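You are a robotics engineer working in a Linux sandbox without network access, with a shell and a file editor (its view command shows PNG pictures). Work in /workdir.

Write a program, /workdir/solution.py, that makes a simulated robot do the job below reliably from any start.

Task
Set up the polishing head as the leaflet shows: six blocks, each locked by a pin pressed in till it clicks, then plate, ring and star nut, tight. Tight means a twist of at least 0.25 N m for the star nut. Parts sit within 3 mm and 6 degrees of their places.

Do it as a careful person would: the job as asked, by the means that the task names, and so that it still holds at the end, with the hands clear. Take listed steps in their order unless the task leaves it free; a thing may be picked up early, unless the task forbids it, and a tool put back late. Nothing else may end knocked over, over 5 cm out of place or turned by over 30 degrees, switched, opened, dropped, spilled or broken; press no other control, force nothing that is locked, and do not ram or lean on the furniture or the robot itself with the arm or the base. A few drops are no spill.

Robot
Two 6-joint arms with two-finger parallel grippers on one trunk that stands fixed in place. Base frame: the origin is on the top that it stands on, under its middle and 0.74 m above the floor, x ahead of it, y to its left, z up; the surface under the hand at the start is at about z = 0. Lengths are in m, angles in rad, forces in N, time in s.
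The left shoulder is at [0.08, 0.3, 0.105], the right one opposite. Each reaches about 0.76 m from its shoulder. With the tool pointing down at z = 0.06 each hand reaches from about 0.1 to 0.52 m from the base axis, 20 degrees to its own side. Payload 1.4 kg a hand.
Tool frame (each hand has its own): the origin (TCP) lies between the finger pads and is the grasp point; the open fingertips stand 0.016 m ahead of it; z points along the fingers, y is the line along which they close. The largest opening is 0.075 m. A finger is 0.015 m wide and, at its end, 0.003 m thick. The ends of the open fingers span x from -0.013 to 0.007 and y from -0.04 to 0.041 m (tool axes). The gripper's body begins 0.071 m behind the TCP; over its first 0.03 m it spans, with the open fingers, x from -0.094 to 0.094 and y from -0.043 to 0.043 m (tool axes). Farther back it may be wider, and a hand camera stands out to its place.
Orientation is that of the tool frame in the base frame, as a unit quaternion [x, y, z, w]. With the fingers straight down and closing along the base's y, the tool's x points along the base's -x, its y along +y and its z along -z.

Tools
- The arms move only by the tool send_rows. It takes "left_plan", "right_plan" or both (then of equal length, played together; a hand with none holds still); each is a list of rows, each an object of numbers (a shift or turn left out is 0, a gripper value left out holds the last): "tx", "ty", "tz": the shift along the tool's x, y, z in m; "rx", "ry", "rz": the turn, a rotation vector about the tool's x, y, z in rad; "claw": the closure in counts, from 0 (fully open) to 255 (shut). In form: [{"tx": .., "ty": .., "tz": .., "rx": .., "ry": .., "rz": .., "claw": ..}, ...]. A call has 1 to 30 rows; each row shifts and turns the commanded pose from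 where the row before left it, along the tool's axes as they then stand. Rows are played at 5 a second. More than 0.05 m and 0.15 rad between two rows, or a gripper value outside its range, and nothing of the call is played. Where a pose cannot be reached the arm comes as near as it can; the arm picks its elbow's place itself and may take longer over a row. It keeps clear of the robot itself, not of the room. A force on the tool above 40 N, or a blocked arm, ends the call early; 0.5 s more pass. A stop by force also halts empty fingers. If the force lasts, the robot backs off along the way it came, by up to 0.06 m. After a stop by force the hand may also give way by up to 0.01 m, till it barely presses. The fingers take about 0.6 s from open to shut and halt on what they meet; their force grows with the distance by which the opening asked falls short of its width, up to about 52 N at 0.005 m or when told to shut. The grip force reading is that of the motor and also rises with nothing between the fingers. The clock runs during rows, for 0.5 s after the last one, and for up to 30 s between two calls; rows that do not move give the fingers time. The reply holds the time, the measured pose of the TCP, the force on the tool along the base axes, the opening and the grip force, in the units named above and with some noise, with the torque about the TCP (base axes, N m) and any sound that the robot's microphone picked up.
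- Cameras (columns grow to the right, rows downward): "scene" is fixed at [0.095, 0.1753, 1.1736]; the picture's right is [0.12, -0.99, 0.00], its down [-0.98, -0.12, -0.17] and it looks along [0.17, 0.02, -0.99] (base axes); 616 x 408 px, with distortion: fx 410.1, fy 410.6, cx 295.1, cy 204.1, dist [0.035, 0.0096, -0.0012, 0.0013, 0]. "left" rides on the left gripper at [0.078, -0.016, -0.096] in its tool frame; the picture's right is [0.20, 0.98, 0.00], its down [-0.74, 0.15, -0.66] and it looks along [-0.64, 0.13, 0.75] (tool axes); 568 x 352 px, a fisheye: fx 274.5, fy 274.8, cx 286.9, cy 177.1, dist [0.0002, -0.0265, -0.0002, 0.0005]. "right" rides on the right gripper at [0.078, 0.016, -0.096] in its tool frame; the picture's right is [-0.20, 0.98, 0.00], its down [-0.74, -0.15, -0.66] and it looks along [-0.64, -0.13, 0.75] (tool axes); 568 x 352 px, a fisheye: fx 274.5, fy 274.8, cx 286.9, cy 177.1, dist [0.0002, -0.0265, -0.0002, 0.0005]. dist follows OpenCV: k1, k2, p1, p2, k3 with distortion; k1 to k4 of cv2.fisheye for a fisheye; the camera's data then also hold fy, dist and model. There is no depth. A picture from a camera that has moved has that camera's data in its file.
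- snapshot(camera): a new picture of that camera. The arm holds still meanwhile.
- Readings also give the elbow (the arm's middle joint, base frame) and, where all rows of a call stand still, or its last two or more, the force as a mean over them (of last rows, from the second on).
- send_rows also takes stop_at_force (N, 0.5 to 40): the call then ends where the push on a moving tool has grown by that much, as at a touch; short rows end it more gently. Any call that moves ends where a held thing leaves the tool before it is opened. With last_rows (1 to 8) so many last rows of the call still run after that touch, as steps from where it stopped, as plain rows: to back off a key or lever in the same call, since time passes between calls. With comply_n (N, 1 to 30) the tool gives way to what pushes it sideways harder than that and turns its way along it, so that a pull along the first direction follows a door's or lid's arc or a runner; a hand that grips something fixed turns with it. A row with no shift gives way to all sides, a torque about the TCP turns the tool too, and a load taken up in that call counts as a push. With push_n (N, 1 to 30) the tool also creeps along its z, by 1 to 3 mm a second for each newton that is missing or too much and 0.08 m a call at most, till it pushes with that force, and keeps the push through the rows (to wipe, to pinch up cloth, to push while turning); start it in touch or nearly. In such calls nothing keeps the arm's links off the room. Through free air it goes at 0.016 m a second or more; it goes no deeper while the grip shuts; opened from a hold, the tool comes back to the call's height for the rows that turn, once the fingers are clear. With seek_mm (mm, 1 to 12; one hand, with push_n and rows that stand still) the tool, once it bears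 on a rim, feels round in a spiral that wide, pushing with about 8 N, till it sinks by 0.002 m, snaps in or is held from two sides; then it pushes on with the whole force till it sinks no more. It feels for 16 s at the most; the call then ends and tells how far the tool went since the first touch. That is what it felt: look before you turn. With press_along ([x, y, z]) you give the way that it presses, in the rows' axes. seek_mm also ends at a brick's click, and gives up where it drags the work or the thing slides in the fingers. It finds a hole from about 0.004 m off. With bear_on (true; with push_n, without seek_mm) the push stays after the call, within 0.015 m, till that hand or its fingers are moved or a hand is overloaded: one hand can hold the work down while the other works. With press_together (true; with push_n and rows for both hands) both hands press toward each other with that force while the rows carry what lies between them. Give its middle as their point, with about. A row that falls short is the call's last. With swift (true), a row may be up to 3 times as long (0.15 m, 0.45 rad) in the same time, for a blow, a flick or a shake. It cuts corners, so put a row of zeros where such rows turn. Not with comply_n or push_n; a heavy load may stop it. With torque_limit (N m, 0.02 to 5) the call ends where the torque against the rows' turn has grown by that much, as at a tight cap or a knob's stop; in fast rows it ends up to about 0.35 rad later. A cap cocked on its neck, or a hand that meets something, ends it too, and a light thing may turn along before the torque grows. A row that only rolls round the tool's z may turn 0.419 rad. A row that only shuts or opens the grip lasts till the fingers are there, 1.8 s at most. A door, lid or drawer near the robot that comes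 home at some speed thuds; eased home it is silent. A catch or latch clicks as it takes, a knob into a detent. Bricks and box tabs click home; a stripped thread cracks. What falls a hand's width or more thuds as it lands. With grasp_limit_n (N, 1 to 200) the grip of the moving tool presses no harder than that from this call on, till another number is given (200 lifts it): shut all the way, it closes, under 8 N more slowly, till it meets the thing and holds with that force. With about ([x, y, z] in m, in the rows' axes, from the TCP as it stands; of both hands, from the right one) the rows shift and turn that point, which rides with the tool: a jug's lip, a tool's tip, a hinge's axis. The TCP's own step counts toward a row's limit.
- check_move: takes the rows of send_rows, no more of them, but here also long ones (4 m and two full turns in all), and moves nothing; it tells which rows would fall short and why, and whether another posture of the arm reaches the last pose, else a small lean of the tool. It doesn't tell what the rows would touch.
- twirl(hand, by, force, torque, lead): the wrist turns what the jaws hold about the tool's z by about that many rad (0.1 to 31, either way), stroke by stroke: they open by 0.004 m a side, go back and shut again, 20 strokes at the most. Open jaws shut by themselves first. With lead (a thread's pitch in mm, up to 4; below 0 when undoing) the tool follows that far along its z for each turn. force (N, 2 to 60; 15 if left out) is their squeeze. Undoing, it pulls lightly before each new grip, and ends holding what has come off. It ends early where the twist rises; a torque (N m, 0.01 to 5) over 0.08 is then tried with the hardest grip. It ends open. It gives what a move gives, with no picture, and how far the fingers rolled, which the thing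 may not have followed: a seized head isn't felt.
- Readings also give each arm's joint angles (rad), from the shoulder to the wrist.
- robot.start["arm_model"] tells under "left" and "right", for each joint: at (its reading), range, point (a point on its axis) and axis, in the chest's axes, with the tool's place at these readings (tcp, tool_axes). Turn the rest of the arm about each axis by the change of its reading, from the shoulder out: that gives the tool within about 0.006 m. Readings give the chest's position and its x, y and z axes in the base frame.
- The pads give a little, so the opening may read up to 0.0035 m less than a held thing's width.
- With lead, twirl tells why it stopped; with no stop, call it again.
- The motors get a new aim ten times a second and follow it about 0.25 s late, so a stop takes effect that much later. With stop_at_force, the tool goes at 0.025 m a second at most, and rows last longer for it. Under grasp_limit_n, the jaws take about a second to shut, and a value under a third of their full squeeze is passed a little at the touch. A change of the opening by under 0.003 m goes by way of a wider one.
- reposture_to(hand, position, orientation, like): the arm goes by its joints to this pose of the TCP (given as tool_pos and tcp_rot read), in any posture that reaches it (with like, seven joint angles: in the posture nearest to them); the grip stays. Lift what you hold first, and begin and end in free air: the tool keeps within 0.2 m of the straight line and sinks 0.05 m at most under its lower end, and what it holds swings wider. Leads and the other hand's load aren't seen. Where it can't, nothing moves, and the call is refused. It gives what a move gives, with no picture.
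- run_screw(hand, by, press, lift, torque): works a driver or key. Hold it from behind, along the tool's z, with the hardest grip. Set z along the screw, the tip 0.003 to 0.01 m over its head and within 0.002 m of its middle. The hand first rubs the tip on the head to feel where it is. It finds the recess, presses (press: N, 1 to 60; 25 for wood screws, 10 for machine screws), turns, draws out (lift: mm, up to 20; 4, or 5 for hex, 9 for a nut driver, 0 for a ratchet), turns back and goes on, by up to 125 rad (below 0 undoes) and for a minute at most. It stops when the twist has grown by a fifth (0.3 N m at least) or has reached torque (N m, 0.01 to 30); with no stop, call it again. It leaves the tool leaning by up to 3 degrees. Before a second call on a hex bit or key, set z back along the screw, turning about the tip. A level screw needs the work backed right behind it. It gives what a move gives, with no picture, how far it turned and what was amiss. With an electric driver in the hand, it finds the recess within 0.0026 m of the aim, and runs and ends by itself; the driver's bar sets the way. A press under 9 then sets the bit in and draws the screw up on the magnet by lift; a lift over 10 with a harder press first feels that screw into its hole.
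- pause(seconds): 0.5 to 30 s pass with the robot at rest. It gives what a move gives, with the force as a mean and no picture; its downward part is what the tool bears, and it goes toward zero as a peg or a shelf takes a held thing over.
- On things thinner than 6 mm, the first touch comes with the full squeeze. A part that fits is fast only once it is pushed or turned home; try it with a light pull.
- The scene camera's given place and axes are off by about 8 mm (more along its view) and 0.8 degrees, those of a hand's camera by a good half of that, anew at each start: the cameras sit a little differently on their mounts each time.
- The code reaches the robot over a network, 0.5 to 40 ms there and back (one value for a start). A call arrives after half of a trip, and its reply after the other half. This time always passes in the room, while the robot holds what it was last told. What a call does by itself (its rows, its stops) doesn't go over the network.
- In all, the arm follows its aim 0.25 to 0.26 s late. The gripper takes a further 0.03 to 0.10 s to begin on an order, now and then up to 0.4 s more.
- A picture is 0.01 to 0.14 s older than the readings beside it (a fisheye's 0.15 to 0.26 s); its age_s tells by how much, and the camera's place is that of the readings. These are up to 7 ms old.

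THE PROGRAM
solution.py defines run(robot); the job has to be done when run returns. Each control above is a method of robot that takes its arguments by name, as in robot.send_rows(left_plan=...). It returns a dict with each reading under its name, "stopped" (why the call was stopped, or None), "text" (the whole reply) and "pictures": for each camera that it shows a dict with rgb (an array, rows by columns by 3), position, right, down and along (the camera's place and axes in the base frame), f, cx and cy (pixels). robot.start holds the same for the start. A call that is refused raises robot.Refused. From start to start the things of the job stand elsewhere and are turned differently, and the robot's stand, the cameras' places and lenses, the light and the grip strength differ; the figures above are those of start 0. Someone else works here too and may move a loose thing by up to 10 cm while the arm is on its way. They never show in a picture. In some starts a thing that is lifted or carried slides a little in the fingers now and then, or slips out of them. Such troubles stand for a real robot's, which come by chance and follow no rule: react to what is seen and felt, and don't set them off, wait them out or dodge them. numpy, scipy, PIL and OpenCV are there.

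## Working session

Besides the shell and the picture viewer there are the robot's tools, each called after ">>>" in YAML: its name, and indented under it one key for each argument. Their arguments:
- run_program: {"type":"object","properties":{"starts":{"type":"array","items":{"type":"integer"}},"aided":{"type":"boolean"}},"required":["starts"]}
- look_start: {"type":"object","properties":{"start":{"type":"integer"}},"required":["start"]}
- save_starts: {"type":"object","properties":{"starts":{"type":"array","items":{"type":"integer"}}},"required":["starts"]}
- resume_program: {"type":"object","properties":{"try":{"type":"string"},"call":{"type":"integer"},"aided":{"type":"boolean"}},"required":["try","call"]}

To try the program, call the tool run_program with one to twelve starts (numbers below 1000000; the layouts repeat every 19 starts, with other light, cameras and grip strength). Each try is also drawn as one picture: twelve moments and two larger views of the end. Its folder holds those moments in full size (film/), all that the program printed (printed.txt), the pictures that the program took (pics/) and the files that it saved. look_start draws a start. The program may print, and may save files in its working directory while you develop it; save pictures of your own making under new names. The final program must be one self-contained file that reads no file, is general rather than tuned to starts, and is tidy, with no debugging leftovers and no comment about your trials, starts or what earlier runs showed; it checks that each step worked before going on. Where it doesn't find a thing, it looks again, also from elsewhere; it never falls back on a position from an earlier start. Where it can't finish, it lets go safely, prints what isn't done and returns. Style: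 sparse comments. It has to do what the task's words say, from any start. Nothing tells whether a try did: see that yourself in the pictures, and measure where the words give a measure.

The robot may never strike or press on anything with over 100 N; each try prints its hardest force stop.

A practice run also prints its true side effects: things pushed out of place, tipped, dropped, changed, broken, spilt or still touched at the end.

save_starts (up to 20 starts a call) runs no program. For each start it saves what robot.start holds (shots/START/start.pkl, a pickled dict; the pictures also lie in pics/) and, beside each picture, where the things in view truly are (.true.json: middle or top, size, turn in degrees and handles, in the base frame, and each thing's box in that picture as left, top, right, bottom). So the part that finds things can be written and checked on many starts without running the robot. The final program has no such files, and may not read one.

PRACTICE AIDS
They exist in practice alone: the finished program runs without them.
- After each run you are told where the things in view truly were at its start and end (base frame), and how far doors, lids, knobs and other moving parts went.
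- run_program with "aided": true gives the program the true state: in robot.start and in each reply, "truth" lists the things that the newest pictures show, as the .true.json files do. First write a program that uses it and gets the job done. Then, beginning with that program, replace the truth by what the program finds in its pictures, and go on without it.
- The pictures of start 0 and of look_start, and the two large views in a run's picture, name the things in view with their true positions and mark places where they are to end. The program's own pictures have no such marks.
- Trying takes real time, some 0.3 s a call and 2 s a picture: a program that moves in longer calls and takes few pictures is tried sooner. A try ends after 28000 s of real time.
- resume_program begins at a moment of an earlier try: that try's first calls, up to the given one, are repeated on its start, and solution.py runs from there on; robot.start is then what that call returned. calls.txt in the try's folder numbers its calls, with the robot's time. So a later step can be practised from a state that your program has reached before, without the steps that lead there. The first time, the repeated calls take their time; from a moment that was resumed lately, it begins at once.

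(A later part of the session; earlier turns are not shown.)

```bash
cd /workdir && cat src/e_arm.py
```

```text
# ---------------------------------------------------------------- the arms

OPEN = 0.075
FRICTION = np.array([[-0.28, -0.83, -1.0, -0.75, -0.65, -0.58], [0.28, 0.68, 0.72, 0.62, 0.6, 0.58]]) * DEG
BACKLASH = np.array([0.12, 0.1, 0.1, 0.08, 0.08, 0.06]) * DEG
WEIGHT = {'block': 1.5, 'pin': 0.3, 'plate': 3.0, 'ring': 0.6, 'nut': 0.3}
STIFFNESS = np.array([80.0, 80.0, 80.0, 10.0, 10.0, 10.0])
GEAR_GIVE = 0.06
LOCAL_ERROR, LOCAL_RANGE = 0.25 * DEG, 40 * DEG


class Trouble(Exception):
    """A step could not be done as planned."""


class Arm:
    """Moves in the joints' own readings. The true joints differ by offsets, sag and a local error, all estimated."""

    def __init__(self, robot, estimate, hand):
        self.robot, self.hand = robot, hand
        self.errors = np.r_[np.zeros(6), np.zeros(4), np.zeros(6)]
        estimate.add(self, np.r_[np.full(6, 2.2 * DEG), np.full(4, 0.03), np.full(6, LOCAL_ERROR)])
        self.q, self.snapped = None, False
        self.read(robot.start)
        self.command, self.aim, self.bearing = self.q, fk(self.q, hand), np.zeros(6)
        self.drag, self.held, self.grasped = np.zeros((2, 6)), None, 0.0
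        reading = frame(Rotation.from_quat(robot.start[hand + '_tcp_rot']).as_matrix(), robot.start[hand + '_tool_pos'])
        mount = inv(reading) @ View(robot.start['pictures'][hand]).given
        self.camera = Body(estimate, mount, spread(4, 4, 0.4, 0.4), self)
        self.fingers = Body(estimate, np.eye(4), np.zeros(6), self, 'fingers')

    def read(self, reply):
        a, s = reply[self.hand + '_joint angles'], SIDE[self.hand]
        q = np.array([-s * a[0], a[1], a[3], a[4], s * (a[5] - np.pi / 2), s * a[6]])
        if self.q is not None:
            keep = np.exp(-np.linalg.norm(q - self.q) / LOCAL_RANGE)
            self.errors[10:] *= keep
            self.estimate.loosen(slice(self.span.stop - 6, self.span.stop), np.full(6, LOCAL_ERROR * np.sqrt(1 - keep ** 2)), keep)
        self.q, self.reply = q, reply
        self.width = reply[self.hand + '_grip_width']
        self.force = np.array(reply.get(self.hand + '_mean force', reply[self.hand + '_ft_force']))

    def error_terms(self, q):
        _, lift, elbow, wrist, sway, _ = np.moveaxis(q, -1, 0)
        forearm = np.sin(lift + elbow - ELBOW_BEND) - 1
        terms = np.broadcast_to(np.c_[np.eye(6), np.zeros((6, 4)), np.eye(6)], q.shape + (16,)).copy()
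        for k, sag in enumerate(((np.sin(lift) + forearm) / 2, forearm, -np.sin(lift + elbow + wrist), np.sin(sway))):
            terms[..., 1 + k, 6 + k] = sag
        return terms

    def true_joints(self, q):
        return q + self.error_terms(q) @ self.errors

    def slack(self, q, lag):
        """What the gears give under the torque that lag and gravity put on them."""
        q = self.true_joints(q)
        gravity = np.array([0, -0.055, -0.05, 0.185 * np.sin(q[1:4].sum() - np.pi), 0.113 * np.sin(q[4]), 0])
        return GEAR_GIVE * lag + BACKLASH * (np.tanh((lag + gravity) / (0.15 * DEG)) + [0, 1, 1, 0, 0, 0])

    @property
    def links(self):
        return self.q - self.slack(self.q, self.command - self.q)

    @property
    def pose(self):
        return fk(self.true_joints(self.links), self.hand)

    def jacobian(self):
        J = np.zeros((6, len(self.estimate.P)))
        J[:, self.span] = joint_twists(self.true_joints(self.q), self.hand) @ self.error_terms(self.q)
        return J

    def nudge(self, step):
        self.errors += step

    def joints_for(self, T):
        """The joint readings at which the tool truly has this pose."""
        q = ik(T, self.hand)
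        return q - self.error_terms(q) @ self.errors

    def outline(self, width=None):
        """Points all over the hand and what it holds."""
        points = hand_points(self.hand, round(width or self.width, 3))
        return np.vstack([points, apply(self.held.T, load_points(self.held.kind))]) if self.held else points

    def call(self, name, **arguments):
        try:
            reply = getattr(self.robot, name)(**arguments)
        except self.robot.Refused as refusal:
            raise Trouble(f'the {self.hand} arm refused: {refusal}')
        self.read(reply)
        self.snapped |= any('heard' in line and ('snap' in line or 'click' in line) for line in reply['text'].splitlines())
        return reply

    def rows(self, commands):
        rows = []
        for q in commands:
            start, T = self.aim, fk(q, self.hand)
            step = untwist(inv(start) @ T)
            n = int(max(np.linalg.norm(step[:3]) / 0.048, np.linalg.norm(step[3:]) / 0.145)) + 1
            for k in range(1, n + 1):
                step = untwist(inv(self.aim) @ between(start, T, k / n)).round(4)
                self.aim = self.aim @ twist(step)
                rows.append(dict(zip(('tx', 'ty', 'tz', 'rx', 'ry', 'rz'), step.tolist())))
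        return rows

    def play(self, commands, check=False, **stops):
        rows = self.rows(commands)
        self.command = commands[-1]
        for first in range(0, len(rows), 30):
            plan = {self.hand + '_plan': rows[first:first + 30]}
            if check and 'fall short' in self.robot.check_move(**plan)['text']:
                self.resume()
                raise Trouble(f'the {self.hand} arm cannot go that way')
            reply = self.call('send_rows', **plan, **stops)
            if reply['stopped'] or 'out of reach' in reply['text']:
                self.resume()
                if stops:
                    break
                raise Trouble(f'the {self.hand} arm was stopped')
        return reply

    def resume(self):
        """Sets the command, unknown after a stop, to where the arm is."""
        self.aim = T = fk(self.q, self.hand)
        self.command, self.bearing = self.q, np.zeros(6)
        with contextlib.suppress(Trouble):
            self.call('reposture_to', hand=self.hand, position=T[:3, 3].tolist(), like=list(self.reply[self.hand + '_joint angles']),
                      orientation=Rotation.from_matrix(T[:3, :3]).as_quat().tolist())

    def band(self, q):
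        """How far each joint trails its command, either way. The shoulder's friction grows with its load."""
        return np.sort(FRICTION * [1, 1 + np.sin(q[1]), 1, 1, 1, 1] + self.drag, 0)

    def follow(self, path, push=None, rest=3, **options):
        """Plays a joint path with commands that run ahead by what friction holds back.

        push: the further lead that exerts a force at the end. Without it the way is free and the friction is learned."""
        start, last = self.q, self.links
        lead, commands, run = self.command - self.q - self.bearing, [], np.zeros(6)
        self.drag *= np.exp(-(np.linalg.norm(path[-1] - start) / LOCAL_RANGE) ** 2)
        bearing = np.zeros(6) if push is None else push.copy()
        if self.held:
            bearing += self.bear(WEIGHT[self.held.kind] * UP, self.held.T[:3, 3], path[-1])
        for q, extra in zip(path, np.linspace(self.bearing, bearing, len(path) + 1)[1:]):
            lead = np.clip(lead + 10 * (q - last), *self.band(q))
            run = np.where(run * (q - last) >= 0, run, 0) + q - last
            commands.append(np.clip(q + lead + extra + self.slack(q, lead + extra), LOW + 0.004, HIGH - 0.004))
            last = q
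        self.bearing = bearing
        reply = self.play(commands + commands[-1:] * rest, **options)
        if push is None and rest > 1:
            side = np.array([[-1], [1]])
            slid = (side * run > 0.25 * DEG) & (abs(self.q - start) > 0.15 * DEG)
            error = slid * np.clip(self.command - self.q - bearing - self.band(last), -1.5 * DEG, 1.5 * DEG)
            self.drag = np.clip(self.drag + 0.5 * error, -1.5 * DEG, 1.5 * DEG)
        return reply

    def bear(self, force, point, q=None):
        """The lead of the command at which a point of the tool exerts this force."""
        return self.motion(point, q)[:3].T @ force / STIFFNESS

    def line(self, T, step=0.012, start=None):
        start = self.pose if start is None else start
        size = untwist(inv(start) @ T)
        n = int(max(np.linalg.norm(size[:3]) / step, np.linalg.norm(size[3:]) / (5 * step))) + 1
        path = self.joints_for(np.array([between(start, T, k / n) for k in range(1, n + 1)]))
        if np.isnan(path).any():
            raise Trouble(f'the {self.hand} arm cannot reach that far')
        return list(path)

    def glide(self, T, step=0.012, push=None, rest=3, **options):
        return self.follow(self.line(T, step), push, rest, **options)

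    def miss(self, T, point=np.zeros(3)):
        """What is left to go for a point of the tool, and the turn that is left, in the base frame."""
        pose = self.pose
        return np.r_[apply(T, point) - apply(pose, point), rotvec(T[:3, :3] @ pose[:3, :3].T)]

    def motion(self, point, q=None):
        """How a point of the tool shifts and turns in the base frame for each joint's turn."""
        q = self.true_joints(self.q if q is None else q)
        return np.kron(np.eye(2), fk(q, self.hand)[:3, :3]) @ adjoint(shift(*-point)) @ joint_twists(q, self.hand)

    def settle(self, T, tolerance, point=np.zeros(3), tries=4):
        """Works off what friction left. Shoulder and elbow move by jerks, so the wrist does the fine part."""
        for _ in range(tries):
            miss = self.miss(T, point)
            if np.linalg.norm(miss / tolerance) < 1.3:
                return True
            A, b = self.motion(point) / tolerance[:, None], miss / tolerance
            for free in ([0, 3, 4, 5], [0, 1, 3, 4, 5], [0, 1, 2, 3, 4, 5]):
                step = np.zeros(6)
                step[free] = np.linalg.solve(A[:, free].T @ A[:, free] + np.eye(len(free)) / (1.5 * DEG) ** 2, A[:, free].T @ b)
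                if np.linalg.norm(A @ step - b) < 0.8:
                    break
            self.follow([self.links + step])
        return np.linalg.norm(self.miss(T, point) / tolerance) < 1.3

    def press(self, force, **options):
        """Lets the robot push straight down by itself, then takes the command over again."""
        along = self.pose[:3, :3].T @ -UP
        self.call('send_rows', **{self.hand + '_plan': [{}] * 8}, push_n=force, press_along=along.tolist(), **options)
        self.resume()

    def claw(self, width):
        self.call('send_rows', **{self.hand + '_plan': [{'claw': round(255 * (1 - np.clip(width / OPEN, 0, 1)))}, {}]})
```

```bash
cd /workdir && cat src/g_plan.py
```

```text
# ---------------------------------------------------------------- grips and ways

PAD = np.array([1.0, 0.0, 9.0]) * MM
TOE = np.array([-38.0, 0.0, 0.0]) * MM
TRAVEL_HEIGHT = 0.112
ANY_TURN = np.array([upright([0, 0, 0], k * 12 * DEG) for k in range(30)])
TURNS = {'block': ANY_TURN[:1], 'nut': ANY_TURN[::5]}
RELAY_COST = 8.0
STROKE, PITCH = 120 * DEG, 1.75 * MM
LEAN = {'pin': 13, 'plate': -9, 'ring': -12, 'nut': 0}


def places(kind):
    """Where the things of a kind belong, in the head's frame."""
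    if kind in ('block', 'pin'):
        seat = shift(SLOT_RADIUS) if kind == 'block' else shift(SOCKET_RADIUS, 0, SOCKET_TOP - PEG_LENGTH)
        return [upright([0, 0, 0], k * 60 * DEG) @ seat for k in range(6)]
    return [shift(0, 0, {'plate': 10.2, 'ring': 26.4, 'nut': 37.5}[kind] * MM)]


def toe_down(out, height, angle):
    """A block's pose in its slot, drawn outward and standing on the edge of its narrow end (mm, mm, degrees)."""
    return shift(out * MM, 0, height * MM) @ frame(ry(-angle * DEG), TOE) @ shift(*-TOE)


def mouth(kind):
    """How far above its place a round part first meets the socket or the stud."""
    return PEG_LENGTH if kind == 'pin' else STUD_TOP - places(kind)[0][2, 3]


def at_mouth(kind, heading, ahead, aside, height, lean=1.0):
    """A round part's pose at the mouth of its place (mm), leaning so that an edge dips in as it slides along the heading."""
    turn = upright([0, 0, 0], heading)
    return shift(0, 0, mouth(kind)) @ turn @ frame(ry(lean * LEAN[kind] * DEG), np.array([ahead, aside, height]) * MM) @ inv(turn)


def screwed(angle):
    """How the nut moves when it is turned clockwise."""
    return upright([0, 0, -PITCH * angle / (2 * np.pi)], -angle)


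def approach(kind, at, pose, heading):
    """Two poses through which a thing comes to the place `at`, where it ends turned as `pose`."""
    if kind == 'block':
        return pose @ toe_down(22, 17, 14), pose @ toe_down(0, 2, 12)
    hover = shift(8 * MM * (kind == 'pin'), 0, mouth(kind) + (30 if kind == 'plate' else 14) * MM)
    return at @ hover @ inv(at) @ pose, pose @ at_mouth(kind, heading, -2, 0, -1)


@functools.cache
def grips(kind):
    """Tool poses in a thing's frame, each with the width that it grips."""
    heights, holds, tilts = {
        'block': ([38], [(0, 40), (90, 55.4), (180, 40), (270, 55.4)], (-25, -12, 0, 10, 20, 30, 42)),
        'pin': ([24, 29], [(0, 17.8)], (-12, 0, 8, 15, 22, 30, 40)),
        'plate': ([12.5], [(0, 36)], (0, 8, 15, 22, 30, 40)),
        'ring': ([10], [(0, 40)], (-12, 0, 8, 15, 22, 30, 40)),
        'nut': ([10.5], [(0, 37.8)], (0, 8, 15, 22, 30, 40)),
    }[kind]
    return [SimpleNamespace(T=tool([0, 0, height * MM], yaw * DEG, tilt * DEG) @ shift(*-PAD), width=width * MM,
                            cost=((tilt - 8) / 25) ** 2 + 0.3 * heights.index(height))
            for height in heights for yaw, width in holds for tilt in tilts]


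def body_gap(arm, q):
    """Room between the hand and the robot's own base and pole, both as read and as it truly stands."""
    T, base = fk(q, arm.hand), arm_base(arm.hand)[:2]
    if min(np.linalg.norm(T[:2, 3] - base), np.linalg.norm(T[:2, 3])) > 0.27:
        return 0.1
    gaps = []
    for pose, slack in ((T, 0.0), (fk(arm.true_joints(q), arm.hand), 0.012)):
        X = apply(pose, hand_points(arm.hand, OPEN)[::2])
        gaps += [slack + (np.linalg.norm(X[:, :2] - base, axis=1) - 0.078 + np.maximum(X[:, 2] - 0.15, 0)).min(),
                 slack + (np.linalg.norm(X[:, :2], axis=1) - np.where(X[:, 2] < 0.07, 0.08, 0.055)).min()]
    return min(gaps)


def strain(arm, T):
    """How awkward the arm's posture is for tool poses; infinite where it cannot take them."""
    q = arm.joints_for(T)
    room = np.minimum(q - LOW, HIGH - q)
    room[..., 2] = np.minimum(room[..., 2], (q[..., 2] - ELBOW_BEND - 12 * DEG) / 2)
    cost = 3 * np.exp(-room / (6 * DEG)).sum(-1) + 0.15 * q[..., 5] ** 2 + q[..., 4] ** 2
    return np.where(room.min(-1) > 2.5 * DEG, cost, np.inf)


def reachable(arm, T):
    return strain(arm, T) < np.inf and body_gap(arm, arm.joints_for(T)) > 0


def ladder(arm, T, height, upright_for=0.02):
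    """Poses rising from T. Higher up the tool leans as far as it must to stay in reach."""
    poses, lean = [T], 0.0
    outward = T[:3, 3] - arm_base(arm.hand)
    axis = unit(np.cross(outward, UP))
    for rise in np.linspace(0, height, int(height / 0.012) + 2)[1:]:
        for change in sorted(np.arange(-9, 9.1, 1.5) * DEG, key=abs) if rise > upright_for else [0.0]:
            pose = frame(rot((lean + change) * axis) @ T[:3, :3], T[:3, 3] + rise * UP)
            if reachable(arm, pose):
                poses.append(pose)
                lean += change
                break
        else:
            return None
    return poses


class Planner:
    def __init__(self, scene):
        self.scene, self.barred = scene, []

    def way_up(self, arm, thing, T, hold, width, loaded):
        way = ladder(arm, T, max(0.03, TRAVEL_HEIGHT - (T @ inv(hold))[2, 3]))
        moving = hand_points(arm.hand, width)
        if loaded:
            moving = np.vstack([moving, apply(inv(hold), load_points(thing.kind))])
        if way and self.scene.clearance(np.vstack([apply(P, moving) for P in way[1:]]), [thing, self.scene.head], MM) > 0.5 * MM:
            return way

    def stance(self, arm, thing, at, hold, width, entering=False, near=None, rough=False):
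        """The best tool pose for a thing at a pose, held as `hold` says. Unless rough, with a clear way in and out."""
        if np.linalg.norm(at[:2, 3] - arm_base(arm.hand)[:2]) > 0.66:
            return None
        kind, width, options, best = thing.kind, round(min(width, OPEN), 3), [], None
        poses = at @ (ANY_TURN if entering and kind == 'nut' else TURNS.get(kind, ANY_TURN))
        for quarter in range(4 if entering and LEAN.get(kind) else 1):
            heading = np.arctan2(-hold[1, 0], -hold[0, 0]) + quarter * np.pi / 2
            tools = np.stack([poses, *(approach(kind, at, poses, heading) if entering else ())], 1) @ hold
            costs = strain(arm, tools).max(1) + 0.8 * (quarter % 2)
            if kind == 'nut' and (entering or thing.place is not None):
                costs = np.max([costs] + [strain(arm, poses @ screwed(share * STROKE) @ hold) for share in (0.25, 0.5, 0.75, 1)], 0)
            if near is not None:
                costs += 3 * np.arccos(np.clip(((tools[:, 0, :3, :3] * near[:3, :3]).sum((1, 2)) - 1) / 2, -1, 1))
            options += zip(costs, poses, tools, itertools.repeat(heading))
        for cost, pose, tools, heading in sorted(options, key=lambda option: option[0]):
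            limit, T = best.cost - (0.6 if rough else 0.1) if best else np.inf, tools[0]
            if cost >= limit:
                break
            if any(arm is other and np.linalg.norm(untwist(inv(T) @ P) / spread(15, 15, 6, 12)) < 1 for other, P in self.barred):
                continue
            X = np.vstack([apply(P, hand_points(arm.hand, width)) for P in tools[::2]])
            gap = self.scene.clearance(X, [thing], 0.012)
            cost += 6 * np.exp(-gap / (2.5 * MM))
            if gap < 0.5 * MM or X[:, 2].min() < MM or cost >= limit or not all(reachable(arm, P) for P in tools):
                continue
            if entering:
                sight = np.linspace((tools[-1] @ inv(hold))[:3, 3] + 0.01 * UP, (tools[-1] @ arm.camera.T)[:3, 3], 14)
                cost += 1.0 * (self.scene.clearance(sight, [thing, self.scene.head], MM) < 0)
            way = cost < limit and (rough or self.way_up(arm, thing, T, hold, width, not entering))
            if way and entering and not rough:
                way = self.way_up(arm, thing, tools[1], hold, width, True)
            if way:
                best = SimpleNamespace(cost=cost, T=T, pose=pose, heading=heading, way=way, gap=gap, width=width)
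        return best

    def taking(self, arm, thing, grip, at=None, near=None, rough=False):
        options = []
        for play, extra in ((0.026, 0.0), (0.012, 1.0)):
            found = self.stance(arm, thing, thing.pose if at is None else at, grip.T, grip.width + play, False, near, rough)
            if found:
                found.cost += extra
                options.append(found)
                if found.gap > 5 * MM:
                    break
        return min(options, key=lambda found: found.cost, default=None)

    def fitting(self, arm, thing, place, hold, width, near=None, rough=False):
        return self.stance(arm, thing, self.scene.head.pose @ places(thing.kind)[place], hold, width + 0.007, True, near, rough)

    def next_move(self, kind):
        """The thing to move next, its arm and grip, and its goal: a place on the head or a spot on the way there."""
        things = [thing for thing in self.scene.things if thing.kind == kind and thing.place is None]
        taken = [thing.place for thing in self.scene.things if thing.kind == kind]
        free = [k for k in range(len(places(kind))) if k not in taken]
        hands = list(itertools.product(self.scene.arms.values(), grips(kind)))

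        @functools.cache
        def cost(taking, index, k, rough):
            arm, grip = hands[k]
            found = (self.taking(arm, things[index], grip, rough=rough) if taking else
                     self.fitting(arm, things[0], free[index], grip.T, grip.width, rough=rough))
            return found.cost + grip.cost / 2 if found else np.inf

        if not things:
            return None
        take = np.array([[cost(True, i, k, True) for k in range(len(hands))] for i in range(len(things))])
        fit = np.array([[cost(False, j, k, True) for k in range(len(hands))] for j in range(len(free))])
        relay_cost = np.full((len(take), len(fit)), RELAY_COST)
        while True:
            direct = take[:, None] + fit[None]
            relayed = take.min(1)[:, None] + fit.min(1)[None] + relay_cost
            total = np.minimum(direct.min(2), relayed)
            pairs = [pair for pair in zip(*linear_sum_assignment(np.minimum(total, 3 * RELAY_COST + 20))) if total[pair] < np.inf]
            if not pairs:
                return None
            i, j = min(pairs, key=lambda pair: (relayed[pair] < direct[pair].min(), -fit[pair[1]].min()))
            if relayed[i, j] < direct[i, j].min():
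                givers, takers = ([hands[k] for k in np.argsort(row)[:5] if row[k] < row.min() + 2] for row in (take[i], fit[j]))
                move = self.relay(things[i], givers, takers)
                if move:
                    return move
                relay_cost[i, j] = np.inf
            else:
                k = direct[i, j].argmin()
                take[i, k], fit[j, k] = cost(True, i, k, False), cost(False, j, k, False)
                if take[i, k] + fit[j, k] < direct[i, j, k] + 0.3:
                    return SimpleNamespace(thing=things[i], arm=hands[k][0], grip=hands[k][1], place=free[j], spot=None)

    def free_spots(self, thing):
        radius = np.linalg.norm(load_points(thing.kind)[:, :2], axis=1).max()
        disc = turned([(0, 6), (radius / MM / 2, 6), (radius / MM, 6), (radius / MM, 25)], 12)
        for x, y in itertools.product(np.arange(0.1, 0.5, 0.02), np.arange(-0.5, 0.6, 0.02)):
            room = min(np.hypot(x, y) - 0.09, np.hypot(x - 0.06, abs(y) - 0.3) - 0.13, np.hypot(*self.scene.head.pose[:2, 3] - [x, y]) - DISC_RADIUS) - radius
            if room > 0.012:
                room = min(room, self.scene.clearance(disc + [x, y, 0], [thing], 0.035))
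                if room > 0.012:
                    yield np.array([x, y, 0.0]), 3 * np.exp(-(room - 0.012) / 0.008)

    def relay(self, thing, givers, takers):
        """A spot on the table where one of the first grips can leave the thing for one of the second."""
        def rough(hands, at):
            def turns(arm):
                outward = at[:3, 3] - arm_base(arm.hand)
                return [0.0] if thing.kind == 'block' else np.arctan2(outward[1], outward[0]) + np.array([0, -1.4, 1.4])
            return min(strain(arm, np.array([at @ upright([0, 0, 0], turn) @ grip.T for turn in turns(arm)])).min() for arm, grip in hands)

        spots = []
        for p, cost in self.free_spots(thing):
            reach = [min(np.linalg.norm(p[:2] - arm_base(arm.hand)[:2]) for arm, _ in hands) for hands in (givers, takers)]
            if max(reach) < 0.58:
                spots.append((cost + sum(((r - 0.33) / 0.12) ** 2 for r in reach) + np.linalg.norm(p - thing.pose[:3, 3]), cost, p))
        options = []
        for _, cost, p in sorted(spots, key=lambda spot: spot[0])[:25 if thing.kind == 'block' else 80]:
            for yaw in np.arange(12) * 30 * DEG if thing.kind == 'block' else [0.0]:
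                at = upright(p, yaw)
                options.append((cost + rough(givers, at) + rough(takers, at), cost, at))
        best = None
        for estimate, cost, at in sorted(options, key=lambda option: option[0])[:12]:
            if estimate >= (best.cost if best else np.inf):
                break
            give, take = ([(found.cost, arm, grip) for arm, grip in hands for found in [self.taking(arm, thing, grip, at)] if found]
                          for hands in (givers, takers))
            if give and take:
                first, arm, grip = min(give, key=lambda option: option[0])
                cost += first + min(option[0] for option in take)
                if cost < (best.cost if best else np.inf):
                    best = SimpleNamespace(thing=thing, arm=arm, grip=grip, place=None, spot=at, cost=cost)
        return best

    def route(self, arm, start, goal):
        """A joint path that keeps the hand and its load clear of everything."""
        moving, middle = arm.outline(), (start + goal) / 2
        detours = [[]] + [[np.r_[middle[0], lift, elbow, np.pi - lift - elbow - 0.3, middle[4:]]] for lift, elbow in ((0.15, 1.5), (0.0, 1.35))]
        for detour in detours:
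            corners, path = [start] + detour + [goal], []
            for a, b in zip(corners, corners[1:]):
                n = int(np.max(abs(b - a) / [0.07, 0.07, 0.08, 0.09, 0.09, 0.11])) + 2
                path += [a + (b - a) * (1 - np.cos(angle)) / 2 for angle in np.linspace(0, np.pi, n + 1)[1:]]
            gaps = []
            for q in [start] + path:
                X = apply(fk(arm.true_joints(q), arm.hand), moving)
                gaps.append(min(self.scene.clearance(X, [arm.held], 0.015), X[:, 2].min(), body_gap(arm, q) + 0.012))
            if min(gaps) >= min(0.012, gaps[0], gaps[-1]):
                return path
        raise Trouble(f'no clear way for the {arm.hand} arm')
```

```bash
cd /workdir && cat src/i_job.py
```

```text
# ---------------------------------------------------------------- handling

PARK = np.array([0.3, -0.25, 1.95, 1.2, 0.0, 0.0])
GRIP_TOLERANCE = spread(1.2, 1.5, 2, 2)
IN_HAND = spread(1.5, 1, 3, 3)


def mirrored(q, hand):
    return q * [SIDE[hand], 1, 1, 1, SIDE[hand], SIDE[hand]]


class Hands:
    """Carrying, taking and letting go."""

    def __init__(self, scene):
        self.scene, self.planner, self.busy = scene, Planner(scene), set(scene.arms.values())
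        self.tried = None

    def rise(self, arm):
        """Joint path from where the arm is up to the height at which it travels."""
        lowest = apply(arm.pose, arm.outline())[:, 2].min()
        for upright_for in (0.02, 0.008, -1.0):
            way = ladder(arm, arm.pose, TRAVEL_HEIGHT - lowest, upright_for) if lowest < TRAVEL_HEIGHT - 0.01 else [None]
            if way:
                return [arm.joints_for(T) for T in way[1:]]
        return list(np.linspace(arm.q, np.r_[arm.q[0], arm.q[1] - 0.3, arm.q[2:]], 8)[1:])

    def go(self, arm, goal):
        path = self.rise(arm)
        path += path[-1:] + self.planner.route(arm, path[-1] if path else arm.q, goal)
        arm.follow(path, check=True)

    def park(self, arm):
        if arm in self.busy:
            self.go(arm, mirrored(PARK, arm.hand))
            self.busy.discard(arm)

    def move(self, arm, goal):
        for other in self.scene.arms.values():
            if other is not arm:
                self.park(other)
        self.busy.add(arm)
        self.go(arm, goal)

    def travel(self, arm, T):
        self.move(arm, arm.joints_for(T))

    def withdraw(self, arm):
        path = self.rise(arm)
        if path:
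            arm.follow(path, check=True)

    def descend(self, arm, way, height):
        """Follows a way down to that height over its lower end. A halt on the way shows how far the arm sags there."""
        for stop in way[0][2, 3] + height + np.array([0.02, 0.0]):
            k = next((k for k, T in enumerate(way) if T[2, 3] > stop + MM), len(way) - 1)
            goal = between(way[k - 1], way[k], min(1.0, (stop - way[k - 1][2, 3]) / (way[k][2, 3] - way[k - 1][2, 3])))
            poses = [T for T in way[:k - 1:-1] if T[2, 3] < arm.pose[2, 3] + 5 * MM] + [goal]
            arm.follow(arm.line(poses[0], 0.015) + [arm.joints_for(T) for T in poses[1:]], check=True)

    def outlook(self, arm, way, point):
        """A pose at or beside the top of a way from which the camera has a point well in view."""
        def cost(T):
            x, y, z = apply(inv(T @ arm.camera.T), point)
            return max(0.0, abs(np.arctan2(y, z)) - 24 * DEG) * 30 + 20 * apart(T, way[-1]) + (0 if reachable(arm, T) else np.inf)
        back = unit(way[-1][:3, 0] * [1, 1, 0])
        return min((shift(*distance * back) @ way[-1] for distance in np.arange(6) * 0.02), key=cost)

    def sight(self, arm, thing):
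        """Whether a new picture shows the thing well."""
        fit = review(self.scene, arm).get(thing)
        if thing not in self.scene.things:
            raise Trouble(f'the {thing.kind} has been moved')
        return bool(fit and fit.good)

    def take(self, arm, thing, grip):
        stance, seen = self.planner.taking(arm, thing, grip), False
        self.tried = arm, stance.T
        self.travel(arm, self.outlook(arm, stance.way, thing.pose[:3, 3]))
        for height in (0.028, 0.0):
            seen |= self.sight(arm, thing)
            stance = self.planner.taking(arm, thing, grip, near=stance.T)
            if stance is None:
                raise Trouble(f'no room to grip the {thing.kind}')
            if abs(arm.width - stance.width) > 5 * MM:
                arm.claw(stance.width)
            if height:
                self.descend(arm, stance.way, height)
        if not seen:
            raise Trouble(f'the {thing.kind} cannot be seen well enough')
        arm.settle(shift(0, 0, 0.025) @ stance.T, spread(1.5, 5, 2, 2), PAD)
        arm.glide(stance.T, 0.007)
        arm.settle(stance.T, GRIP_TOLERANCE, PAD)
        print('   grip miss', vec(arm.miss(stance.T, PAD)), 'gap', round(stance.gap / MM, 1))  #DEV
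        self.grasp(arm, thing, grip.width)

    def grasp(self, arm, thing, width):
        opening = arm.width
        arm.claw(0)
        print('   width', arm.width)  #DEV
        if not -4.5 * MM < arm.width - width < 4.5 * MM:
            arm.claw(opening)
            raise Trouble(f'the {thing.kind} was not gripped as planned')
        thing.attach(arm)
        thing.loosen(IN_HAND)
        arm.held, arm.grasped = thing, arm.width

    def bring(self, arm, place):
        """Carries the held thing to the start of its way into a place; returns its end pose on the head and the heading."""
        thing, stance = arm.held, None
        for arrived in (False, True):
            stance = self.planner.fitting(arm, thing, place, inv(thing.T), arm.width, stance and stance.T)
            if stance is None:
                raise Trouble(f'the {thing.kind} cannot be fitted as it is held')
            self.tried = arm, stance.T
            if not arrived:
                self.travel(arm, stance.way[-1])
                if not self.sight(arm, thing):
                    raise Trouble(f'the {thing.kind} cannot be seen well in the hand')
        self.descend(arm, stance.way, 0.0)
        return inv(self.scene.head.pose) @ stance.pose, stance.heading

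    def set_down(self, arm, spot):
        thing = arm.held
        stance = self.planner.stance(arm, thing, spot, inv(thing.T), arm.width + 0.012)
        if stance is None:
            raise Trouble(f'the {thing.kind} cannot be set down as it is held')
        self.travel(arm, stance.way[-1])
        self.sight(arm, thing)
        self.descend(arm, stance.way, 0.008)
        arm.settle(shift(0, 0, 0.006) @ stance.pose @ inv(thing.T), spread(3, 3, 1.5, 6), thing.T[:3, 3])
        arm.glide(shift(0, 0, -MM) @ stance.pose @ inv(thing.T), 0.003, arm.bear(-3 * UP, thing.T[:3, 3]))
        self.let_go(arm)
        thing.put(upright(thing.pose[:3, 3] * [1, 1, 0], yaw_of(thing.pose)), ON_TABLE[thing.kind])

    def let_go(self, arm, parent=None, play=0.009):
        thing, arm.held = arm.held, None
        arm.follow([arm.links], np.zeros(6), 0)
        thing.attach(parent)
        thing.loosen(spread(0.7, 0.7, 1.5, 1))
        arm.claw(arm.width + play)
```

```bash
cd /workdir && cat src/j_fit.py src/k_run.py
```

```text
# ---------------------------------------------------------------- fitting

TIGHT = 0.5
POISE = {'pin': (-3, 4), 'plate': (2, 22), 'ring': (-3, 4)}


class Fitting:
    """One try at getting the held thing into its place."""

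    def __init__(self, hands, arm, place):
        self.hands, self.scene, self.arm, self.thing = hands, hands.scene, arm, arm.held
        self.seat, self.heading = hands.bring(arm, place)
        arm.snapped = False

    def aim(self, step):
        """The tool pose that puts the thing at this step from its seat."""
        return self.scene.head.pose @ self.seat @ step @ inv(self.thing.T)

    def off(self, point=np.zeros(3)):
        """Where a point of the thing is, from where it belongs, in the seat's axes."""
        return apply(inv(self.scene.head.pose @ self.seat) @ self.thing.pose, point) - point

    def push(self, force, point=np.zeros(3)):
        return self.arm.bear((self.scene.head.pose @ self.seat)[:3, :3] @ force, apply(self.thing.T, point))

    def rel(self, tag):  #DEV
        turn = upright([0, 0, 0], self.heading * (self.thing.kind != 'block'))  #DEV
        base = shift(0, 0, mouth(self.thing.kind) * (self.thing.kind != 'block'))  #DEV
        print('    ', tag, self.arm.robot.t, vec(untwist(inv(self.scene.head.pose @ self.seat @ base @ turn) @ self.thing.pose @ turn)))  #DEV

    def run(self, aside):
        kind = self.thing.kind
        if kind == 'block':
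            return self.seat_block()
        if kind == 'nut':
            return self.start_nut(aside)
        inside = self.enter(aside) and self.lower()
        if kind == 'pin' and inside:
            self.lock()
        return self.arm.snapped if kind == 'pin' else inside

    def seat_block(self):
        """Sets the block's narrow end down between the rails, slides it to the hub and lays it flat."""
        arm, inward = self.arm, np.array([-1.0, 0.0, 0.0])
        self.scene.look(arm)
        self.rel('seen')  #DEV
        arm.settle(self.aim(toe_down(22, 13, 14)), spread(1, 2, 1.15, 1), apply(self.thing.T, TOE))
        arm.glide(self.aim(toe_down(22, 2.5, 14)), 0.004, np.zeros(6), 1)
        self.rel('down')  #DEV
        if self.off(TOE)[2] > 5.5 * MM:
            return False
        arm.glide(self.aim(toe_down(0, 2.5, 12)), 0.005, self.push(inward, TOE), 0)
        arm.glide(self.aim(toe_down(-0.7, 0.5, 6)), 0.003, self.push(inward, TOE), 0)
        arm.glide(self.aim(toe_down(-0.7, 0, 0)), 0.003, self.push(inward / 2, TOE) + self.push(-4 * UP))
        self.scene.look(arm)
        self.rel('flat')  #DEV
        return abs(self.off(TOE)[2]) < 3.5 * MM

    def enter(self, aside):
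        """Slides a leaning round part over the mouth of its place till it catches, then sets it upright."""
        arm, kind, foot = self.arm, self.thing.kind, self.thing.T[:3, 3]
        step, along = functools.partial(at_mouth, kind, self.heading), rz(self.heading)[:, 0]
        (ahead, height), behind = POISE[kind], -2 if kind == 'plate' else -3
        self.scene.look(arm)
        self.rel('hover')  #DEV
        arm.glide(self.aim(step(ahead, aside, height + 2)), 0.007)
        self.scene.look(arm)
        self.rel('seen')  #DEV
        arm.settle(self.aim(step(ahead, aside, height)), spread(0.8, 2, 2, 6), foot, 3)
        self.rel('settled')  #DEV
        if kind == 'plate':
            arm.glide(self.aim(step(ahead, aside, 15)), 0.004, np.zeros(6), 0)
            arm.glide(self.aim(step(behind, aside, 6)), 0.004, np.zeros(6), 0)
            self.rel('between')  #DEV
        arm.glide(self.aim(step(behind, aside, 0)), 0.002, self.push(-3 * UP), 1)
        self.rel('down')  #DEV
        arm.glide(self.aim(step(2, aside, -0.5)), 0.002, self.push(1.5 * along - 3 * UP), 1)
        self.rel('slid')  #DEV
        arm.glide(self.aim(step(0, 0, -3, 0)), 0.006, self.push(0.5 * along - 3 * UP))
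        self.rel('upright')  #DEV
        self.scene.look(arm)
        self.rel('seen')  #DEV
        off = self.off()
        return np.hypot(*off[:2]) < 3.5 * MM and off[2] < mouth(kind) - 1.5 * MM

    def lower(self):
        self.arm.glide(self.aim(np.eye(4)), 0.005, self.push(-3 * UP))
        self.scene.look(self.arm)
        self.rel('lowered')  #DEV
        return self.off()[2] < 5 * MM

    def lock(self):
        """Presses the pin in till it clicks."""
        for force in (10, 18, 28):
            if not self.arm.snapped:
                self.arm.press(force)
                self.rel(f'pressed {force}')  #DEV

    def start_nut(self, aside):
        """Centres the nut on the stud, turns it by one stroke and tries with a light pull whether the thread has taken."""
        arm, top = self.arm, shift(aside * MM / 2, 0, mouth('nut'))
        self.scene.look(arm)
        arm.glide(self.aim(shift(0, 0, 6 * MM) @ top), 0.005)
        self.scene.look(arm)
        arm.settle(self.aim(shift(0, 0, 4 * MM) @ top), spread(0.5, 2, 1, 6), self.thing.T[:3, 3])
        self.rel('settled')  #DEV
        arm.glide(self.aim(shift(0, 0, -MM) @ top), 0.002, self.push(-4 * UP))
        self.rel('down')  #DEV
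        arm.glide(self.aim(shift(0, 0, -MM) @ top @ screwed(STROKE)), 0.018, self.push(-4 * UP))
        self.rel('turned')  #DEV
        low = self.off()[2]
        arm.glide(shift(0, 0, 3 * MM) @ arm.pose, 0.002, self.push(2 * UP))
        self.rel('pulled')  #DEV
        return self.off()[2] < low + 2 * MM and np.hypot(*self.off()[:2]) < 3.5 * MM


class Tightening:
    """Runs the nut down stroke by stroke and pulls it tight."""

    def __init__(self, hands, arm, nut, grip):
        self.hands, self.scene, self.arm, self.nut, self.grip = hands, hands.scene, arm, nut, grip

    def turn(self, angle, step, **stops):
        """Turns the held nut; returns the angle that it went."""
        arm, before = self.arm, self.nut.pose
        axis = self.scene.head.pose @ shift(0, 0, (inv(self.scene.head.pose) @ before)[2, 3])
        arm.glide(axis @ screwed(angle) @ inv(axis) @ arm.pose, step, arm.bear(-1.5 * UP, PAD), **stops)
        print('    turn', arm.robot.t, round(angle / DEG), round(-yaw_of(inv(before) @ self.nut.pose) / DEG, 1), 'lag', (arm.command - arm.q) / DEG, arm.force, arm.reply[arm.hand + '_torque'])  #DEV
        return -yaw_of(inv(before) @ self.nut.pose)

    def regrip(self):
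        arm, nut = self.arm, self.nut
        self.hands.let_go(arm, self.scene.head, 0.02)
        nut.put(upright([0, 0, nut.T[2, 3]], yaw_of(nut.T)), spread(0.2, 0.7, 0.3, 6), self.scene.head)
        stance = self.hands.planner.stance(arm, nut, nut.pose, self.grip.T, arm.width)
        if stance is None:
            raise Trouble('no room to turn the nut')
        arm.glide(stance.T, 0.026)
        self.scene.look(arm)
        print('    nut at', vec(untwist(nut.T)), [(t['centre'], t['yaw']) for t in arm.robot.truth or [] if 'nut' in t['name']])  #DEV
        stance = self.hands.planner.stance(arm, nut, nut.pose, self.grip.T, arm.width, near=stance.T) or stance
        arm.settle(stance.T, spread(1.2, 1.5, 2, 5), PAD, 2)
        self.hands.grasp(arm, nut, self.grip.width)

    def tight(self):
        """Leans on the nut with the wrist. It is tight if it holds that twist without turning."""
        for _ in range(3):
            gone = self.turn(5 * DEG, 0.004)
            twist_read = self.arm.reply[self.arm.hand + '_torque'][2]
            if gone < 1.2 * DEG and twist_read > TIGHT:
                print(f'The star nut holds a twist of {twist_read:.2f} N m as read.')
                return True
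        return False

    def run(self):
        for _ in range(30):
            left = (inv(self.scene.head.pose @ places('nut')[0]) @ self.nut.pose)[2, 3]
            gone = self.turn(STROKE, 0.026 if left > 2.8 * MM else 0.007, torque_limit=0.25)
            if gone < STROKE - 15 * DEG and self.tight():
                return True
            self.regrip()
        return False
# ---------------------------------------------------------------- the job

# Postures of the left arm that show the table: four look down, four look ahead.
VIEWPOINTS = np.array([[-45, -2, 92, 80, 25, -90], [0, -2, 92, 80, 25, -90], [0, -2, 92, 80, -25, 90], [35, -2, 92, 80, -25, 90],
                       [-60, -10, 100, 82, 0, 0], [-20, -10, 100, 82, 0, 0], [20, -10, 100, 82, 0, 0], [50, -14, 105, 82, 0, 30]]) * DEG
PATIENCE = 10


class Job:
    def __init__(self, robot):
        self.scene = Scene(robot)
        self.hands, self.calibrated = Hands(self.scene), set()
        self.planner, self.arms = self.hands.planner, list(self.scene.arms.values())
        for arm in self.arms:
            arm.resume()

    def calibrate(self, arm):
        """Looks at the head in three postures, which shows how the arm and its camera truly stand."""
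        self.calibrated.add(arm)
        outward = (self.scene.head.pose[:3, 3] - arm_base(arm.hand))[:2]
        x, y = arm_base(arm.hand)[:2] + min(np.linalg.norm(outward) - 0.04, 0.36) * unit(outward)
        for turn, height, tilt in ((0, 0.2, 0.2), (0.7, 0.16, 0.2), (-0.7, 0.16, 0.1)):
            self.hands.travel(arm, tool([x, y, height], np.arctan2(outward[1], outward[0]) + turn, tilt))
            self.scene.look(arm)

    def survey(self, kinds):
        """Looks from one viewpoint after another till none of these kinds is missing."""
        def remoteness(view):
            arm, q = view
            camera = fk(q, arm.hand) @ arm.camera.T
            middle = camera[:3, 3] - camera[:3, 2] * camera[2, 3] / camera[2, 2]
            return np.linalg.norm(middle - self.scene.lost[-1]) + 0.1 * (arm not in self.hands.busy)

        views = [(arm, mirrored(q, arm.hand)) for group in (VIEWPOINTS[:4], VIEWPOINTS[4:]) for arm in self.arms for q in group]
        for arm, q in sorted(views, key=remoteness) if self.scene.lost else views:
            if not any(self.scene.lacks(kind) for kind in kinds):
                break
            if self.scene.head and arm not in self.calibrated:
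                self.calibrate(arm)
            self.hands.move(arm, q)
            review(self.scene, arm)
        self.scene.lost.clear()

    def find_all(self):
        self.survey(WANTED)
        for arm in self.arms:
            if self.scene.head and arm not in self.calibrated:
                self.calibrate(arm)
        return self.scene.head is not None

    def place_next(self, kind):
        """Moves one more thing of that kind; true once all of them are in their places."""
        if self.scene.lost or self.scene.lacks(kind):
            self.survey([other for other in WANTED if other != 'holder'])
        move = self.planner.next_move(kind)
        if move is None:
            self.planner.barred.clear()
            raise Trouble(f'no {kind} is found that can be put in place')
        print('MOVE', kind, self.scene.robot.n, self.scene.robot.t, move.thing.pose[:3, 3], move.arm.hand, move.place, 'tilt', round(lean_of(move.grip.T @ frame(DOWN, [0, 0, 0])) / DEG), move.grip.width)  #DEV
        self.hands.take(move.arm, move.thing, move.grip)
        if move.spot is not None:
            self.hands.set_down(move.arm, move.spot)
        elif any(Fitting(self.hands, move.arm, move.place).run(aside) for aside in (0, 0, 1.5, -1.5)):
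            self.hands.let_go(move.arm, self.scene.head)
            self.confirm(move.arm, move.thing, move.place)
        else:
            raise Trouble(f'the {kind} does not go in')
        return sum(thing.kind == kind and thing.place is not None for thing in self.scene.things) == WANTED[kind]

    def confirm(self, arm, thing, place):
        """Checks from above that a thing sits in its place. A pin's click and the pull on the nut have shown that already."""
        seat = places(thing.kind)[place]
        if thing.kind in ('pin', 'nut'):
            thing.place = place
        self.hands.withdraw(arm)
        thing.loosen(spread(1, 1, 2, 2))
        fit = self.scene.look(arm).get(thing)
        off = inv(seat) @ thing.T
        print('   seated', thing.kind, vec(untwist(off)), fit and (fit.good, fit.seen))  #DEV
        if thing.place is None and fit and (fit.gone or np.linalg.norm(off[:3, 3]) > 3 * MM or lean_of(off) > 4 * DEG):
            raise Trouble(f'the {thing.kind} does not sit in its place')
        thing.place = place
        if thing.kind != 'nut':
            thing.put(seat, spread(0.5, 0.3, 0.3, 0.7), self.scene.head)

    def tighten(self):
        nut = next(thing for thing in self.scene.things if thing.kind == 'nut')
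        options = [(found.cost + grip.cost, arm, grip) for arm in self.arms for grip in grips('nut')
                   for found in [self.planner.taking(arm, nut, grip)] if found]
        if not options:
            self.planner.barred.clear()
            raise Trouble('no room to turn the nut')
        _, arm, grip = min(options, key=lambda option: option[0])
        self.hands.take(arm, nut, grip)
        tight = Tightening(self.hands, arm, nut, grip).run()
        self.hands.let_go(arm, self.scene.head, 0.02)
        return tight

    def free_hands(self):
        """Gets rid of what a hand still holds, without dropping it."""
        for arm in self.arms:
            thing = arm.held
            if thing and arm.width < arm.grasped / 2:
                arm.held = None
                thing.attach(None)
                self.scene.forget(thing)
            elif thing and thing.place is not None:
                self.hands.let_go(arm, self.scene.head)
            elif thing:
                as_held = SimpleNamespace(T=inv(thing.T), width=arm.width)
                usual = min(grips(thing.kind), key=lambda grip: grip.cost + np.linalg.norm(untwist(thing.T @ grip.T)) * (thing.kind == 'block'))
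                move = self.planner.relay(thing, [(arm, as_held)], [(arm, usual)])
                if move is None:
                    raise Trouble(f'no spot to put the {thing.kind} down')
                self.hands.set_down(arm, move.spot)

    def finish(self):
        for arm in self.arms:
            self.hands.park(arm)
        return True

    def persist(self, step):
        """Repeats a step till it reports that it is through, getting over troubles on the way."""
        troubles = 0
        for _ in range(4 * PATIENCE):
            checkpoint(self.scene.robot, self)  #DEV
            try:
                self.free_hands()
                if step():
                    return True
            except Trouble as trouble:
                print(f'Trouble: {trouble}.')
                if self.hands.tried:
                    self.planner.barred.append(self.hands.tried)
                troubles += 1
                if troubles == PATIENCE:
                    break
            self.hands.tried = None
        return False

    def run(self):
        steps = {'finding the head': self.find_all}
        for kind, name in (('block', 'blocks'), ('pin', 'lock pins'), ('plate', 'clamp plate'), ('ring', 'water ring'), ('nut', 'star nut')):
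            steps['fitting the ' + name] = functools.partial(self.place_next, kind)
        steps['tightening the star nut'] = self.tighten
        left = list(steps)
        left = left[getattr(self, 'stage', 0):]  #DEV
        while left and self.persist(steps[left[0]]):
            left.pop(0)
            self.stage = len(steps) - len(left)  #DEV
            if self.stage == LAST_STAGE: break  #DEV
        self.persist(self.finish)
        print('Not done: ' + ', '.join(left) + '.' if left else 'Done: the polishing head is set up.')


def run(robot):
    Job(robot).run()
```

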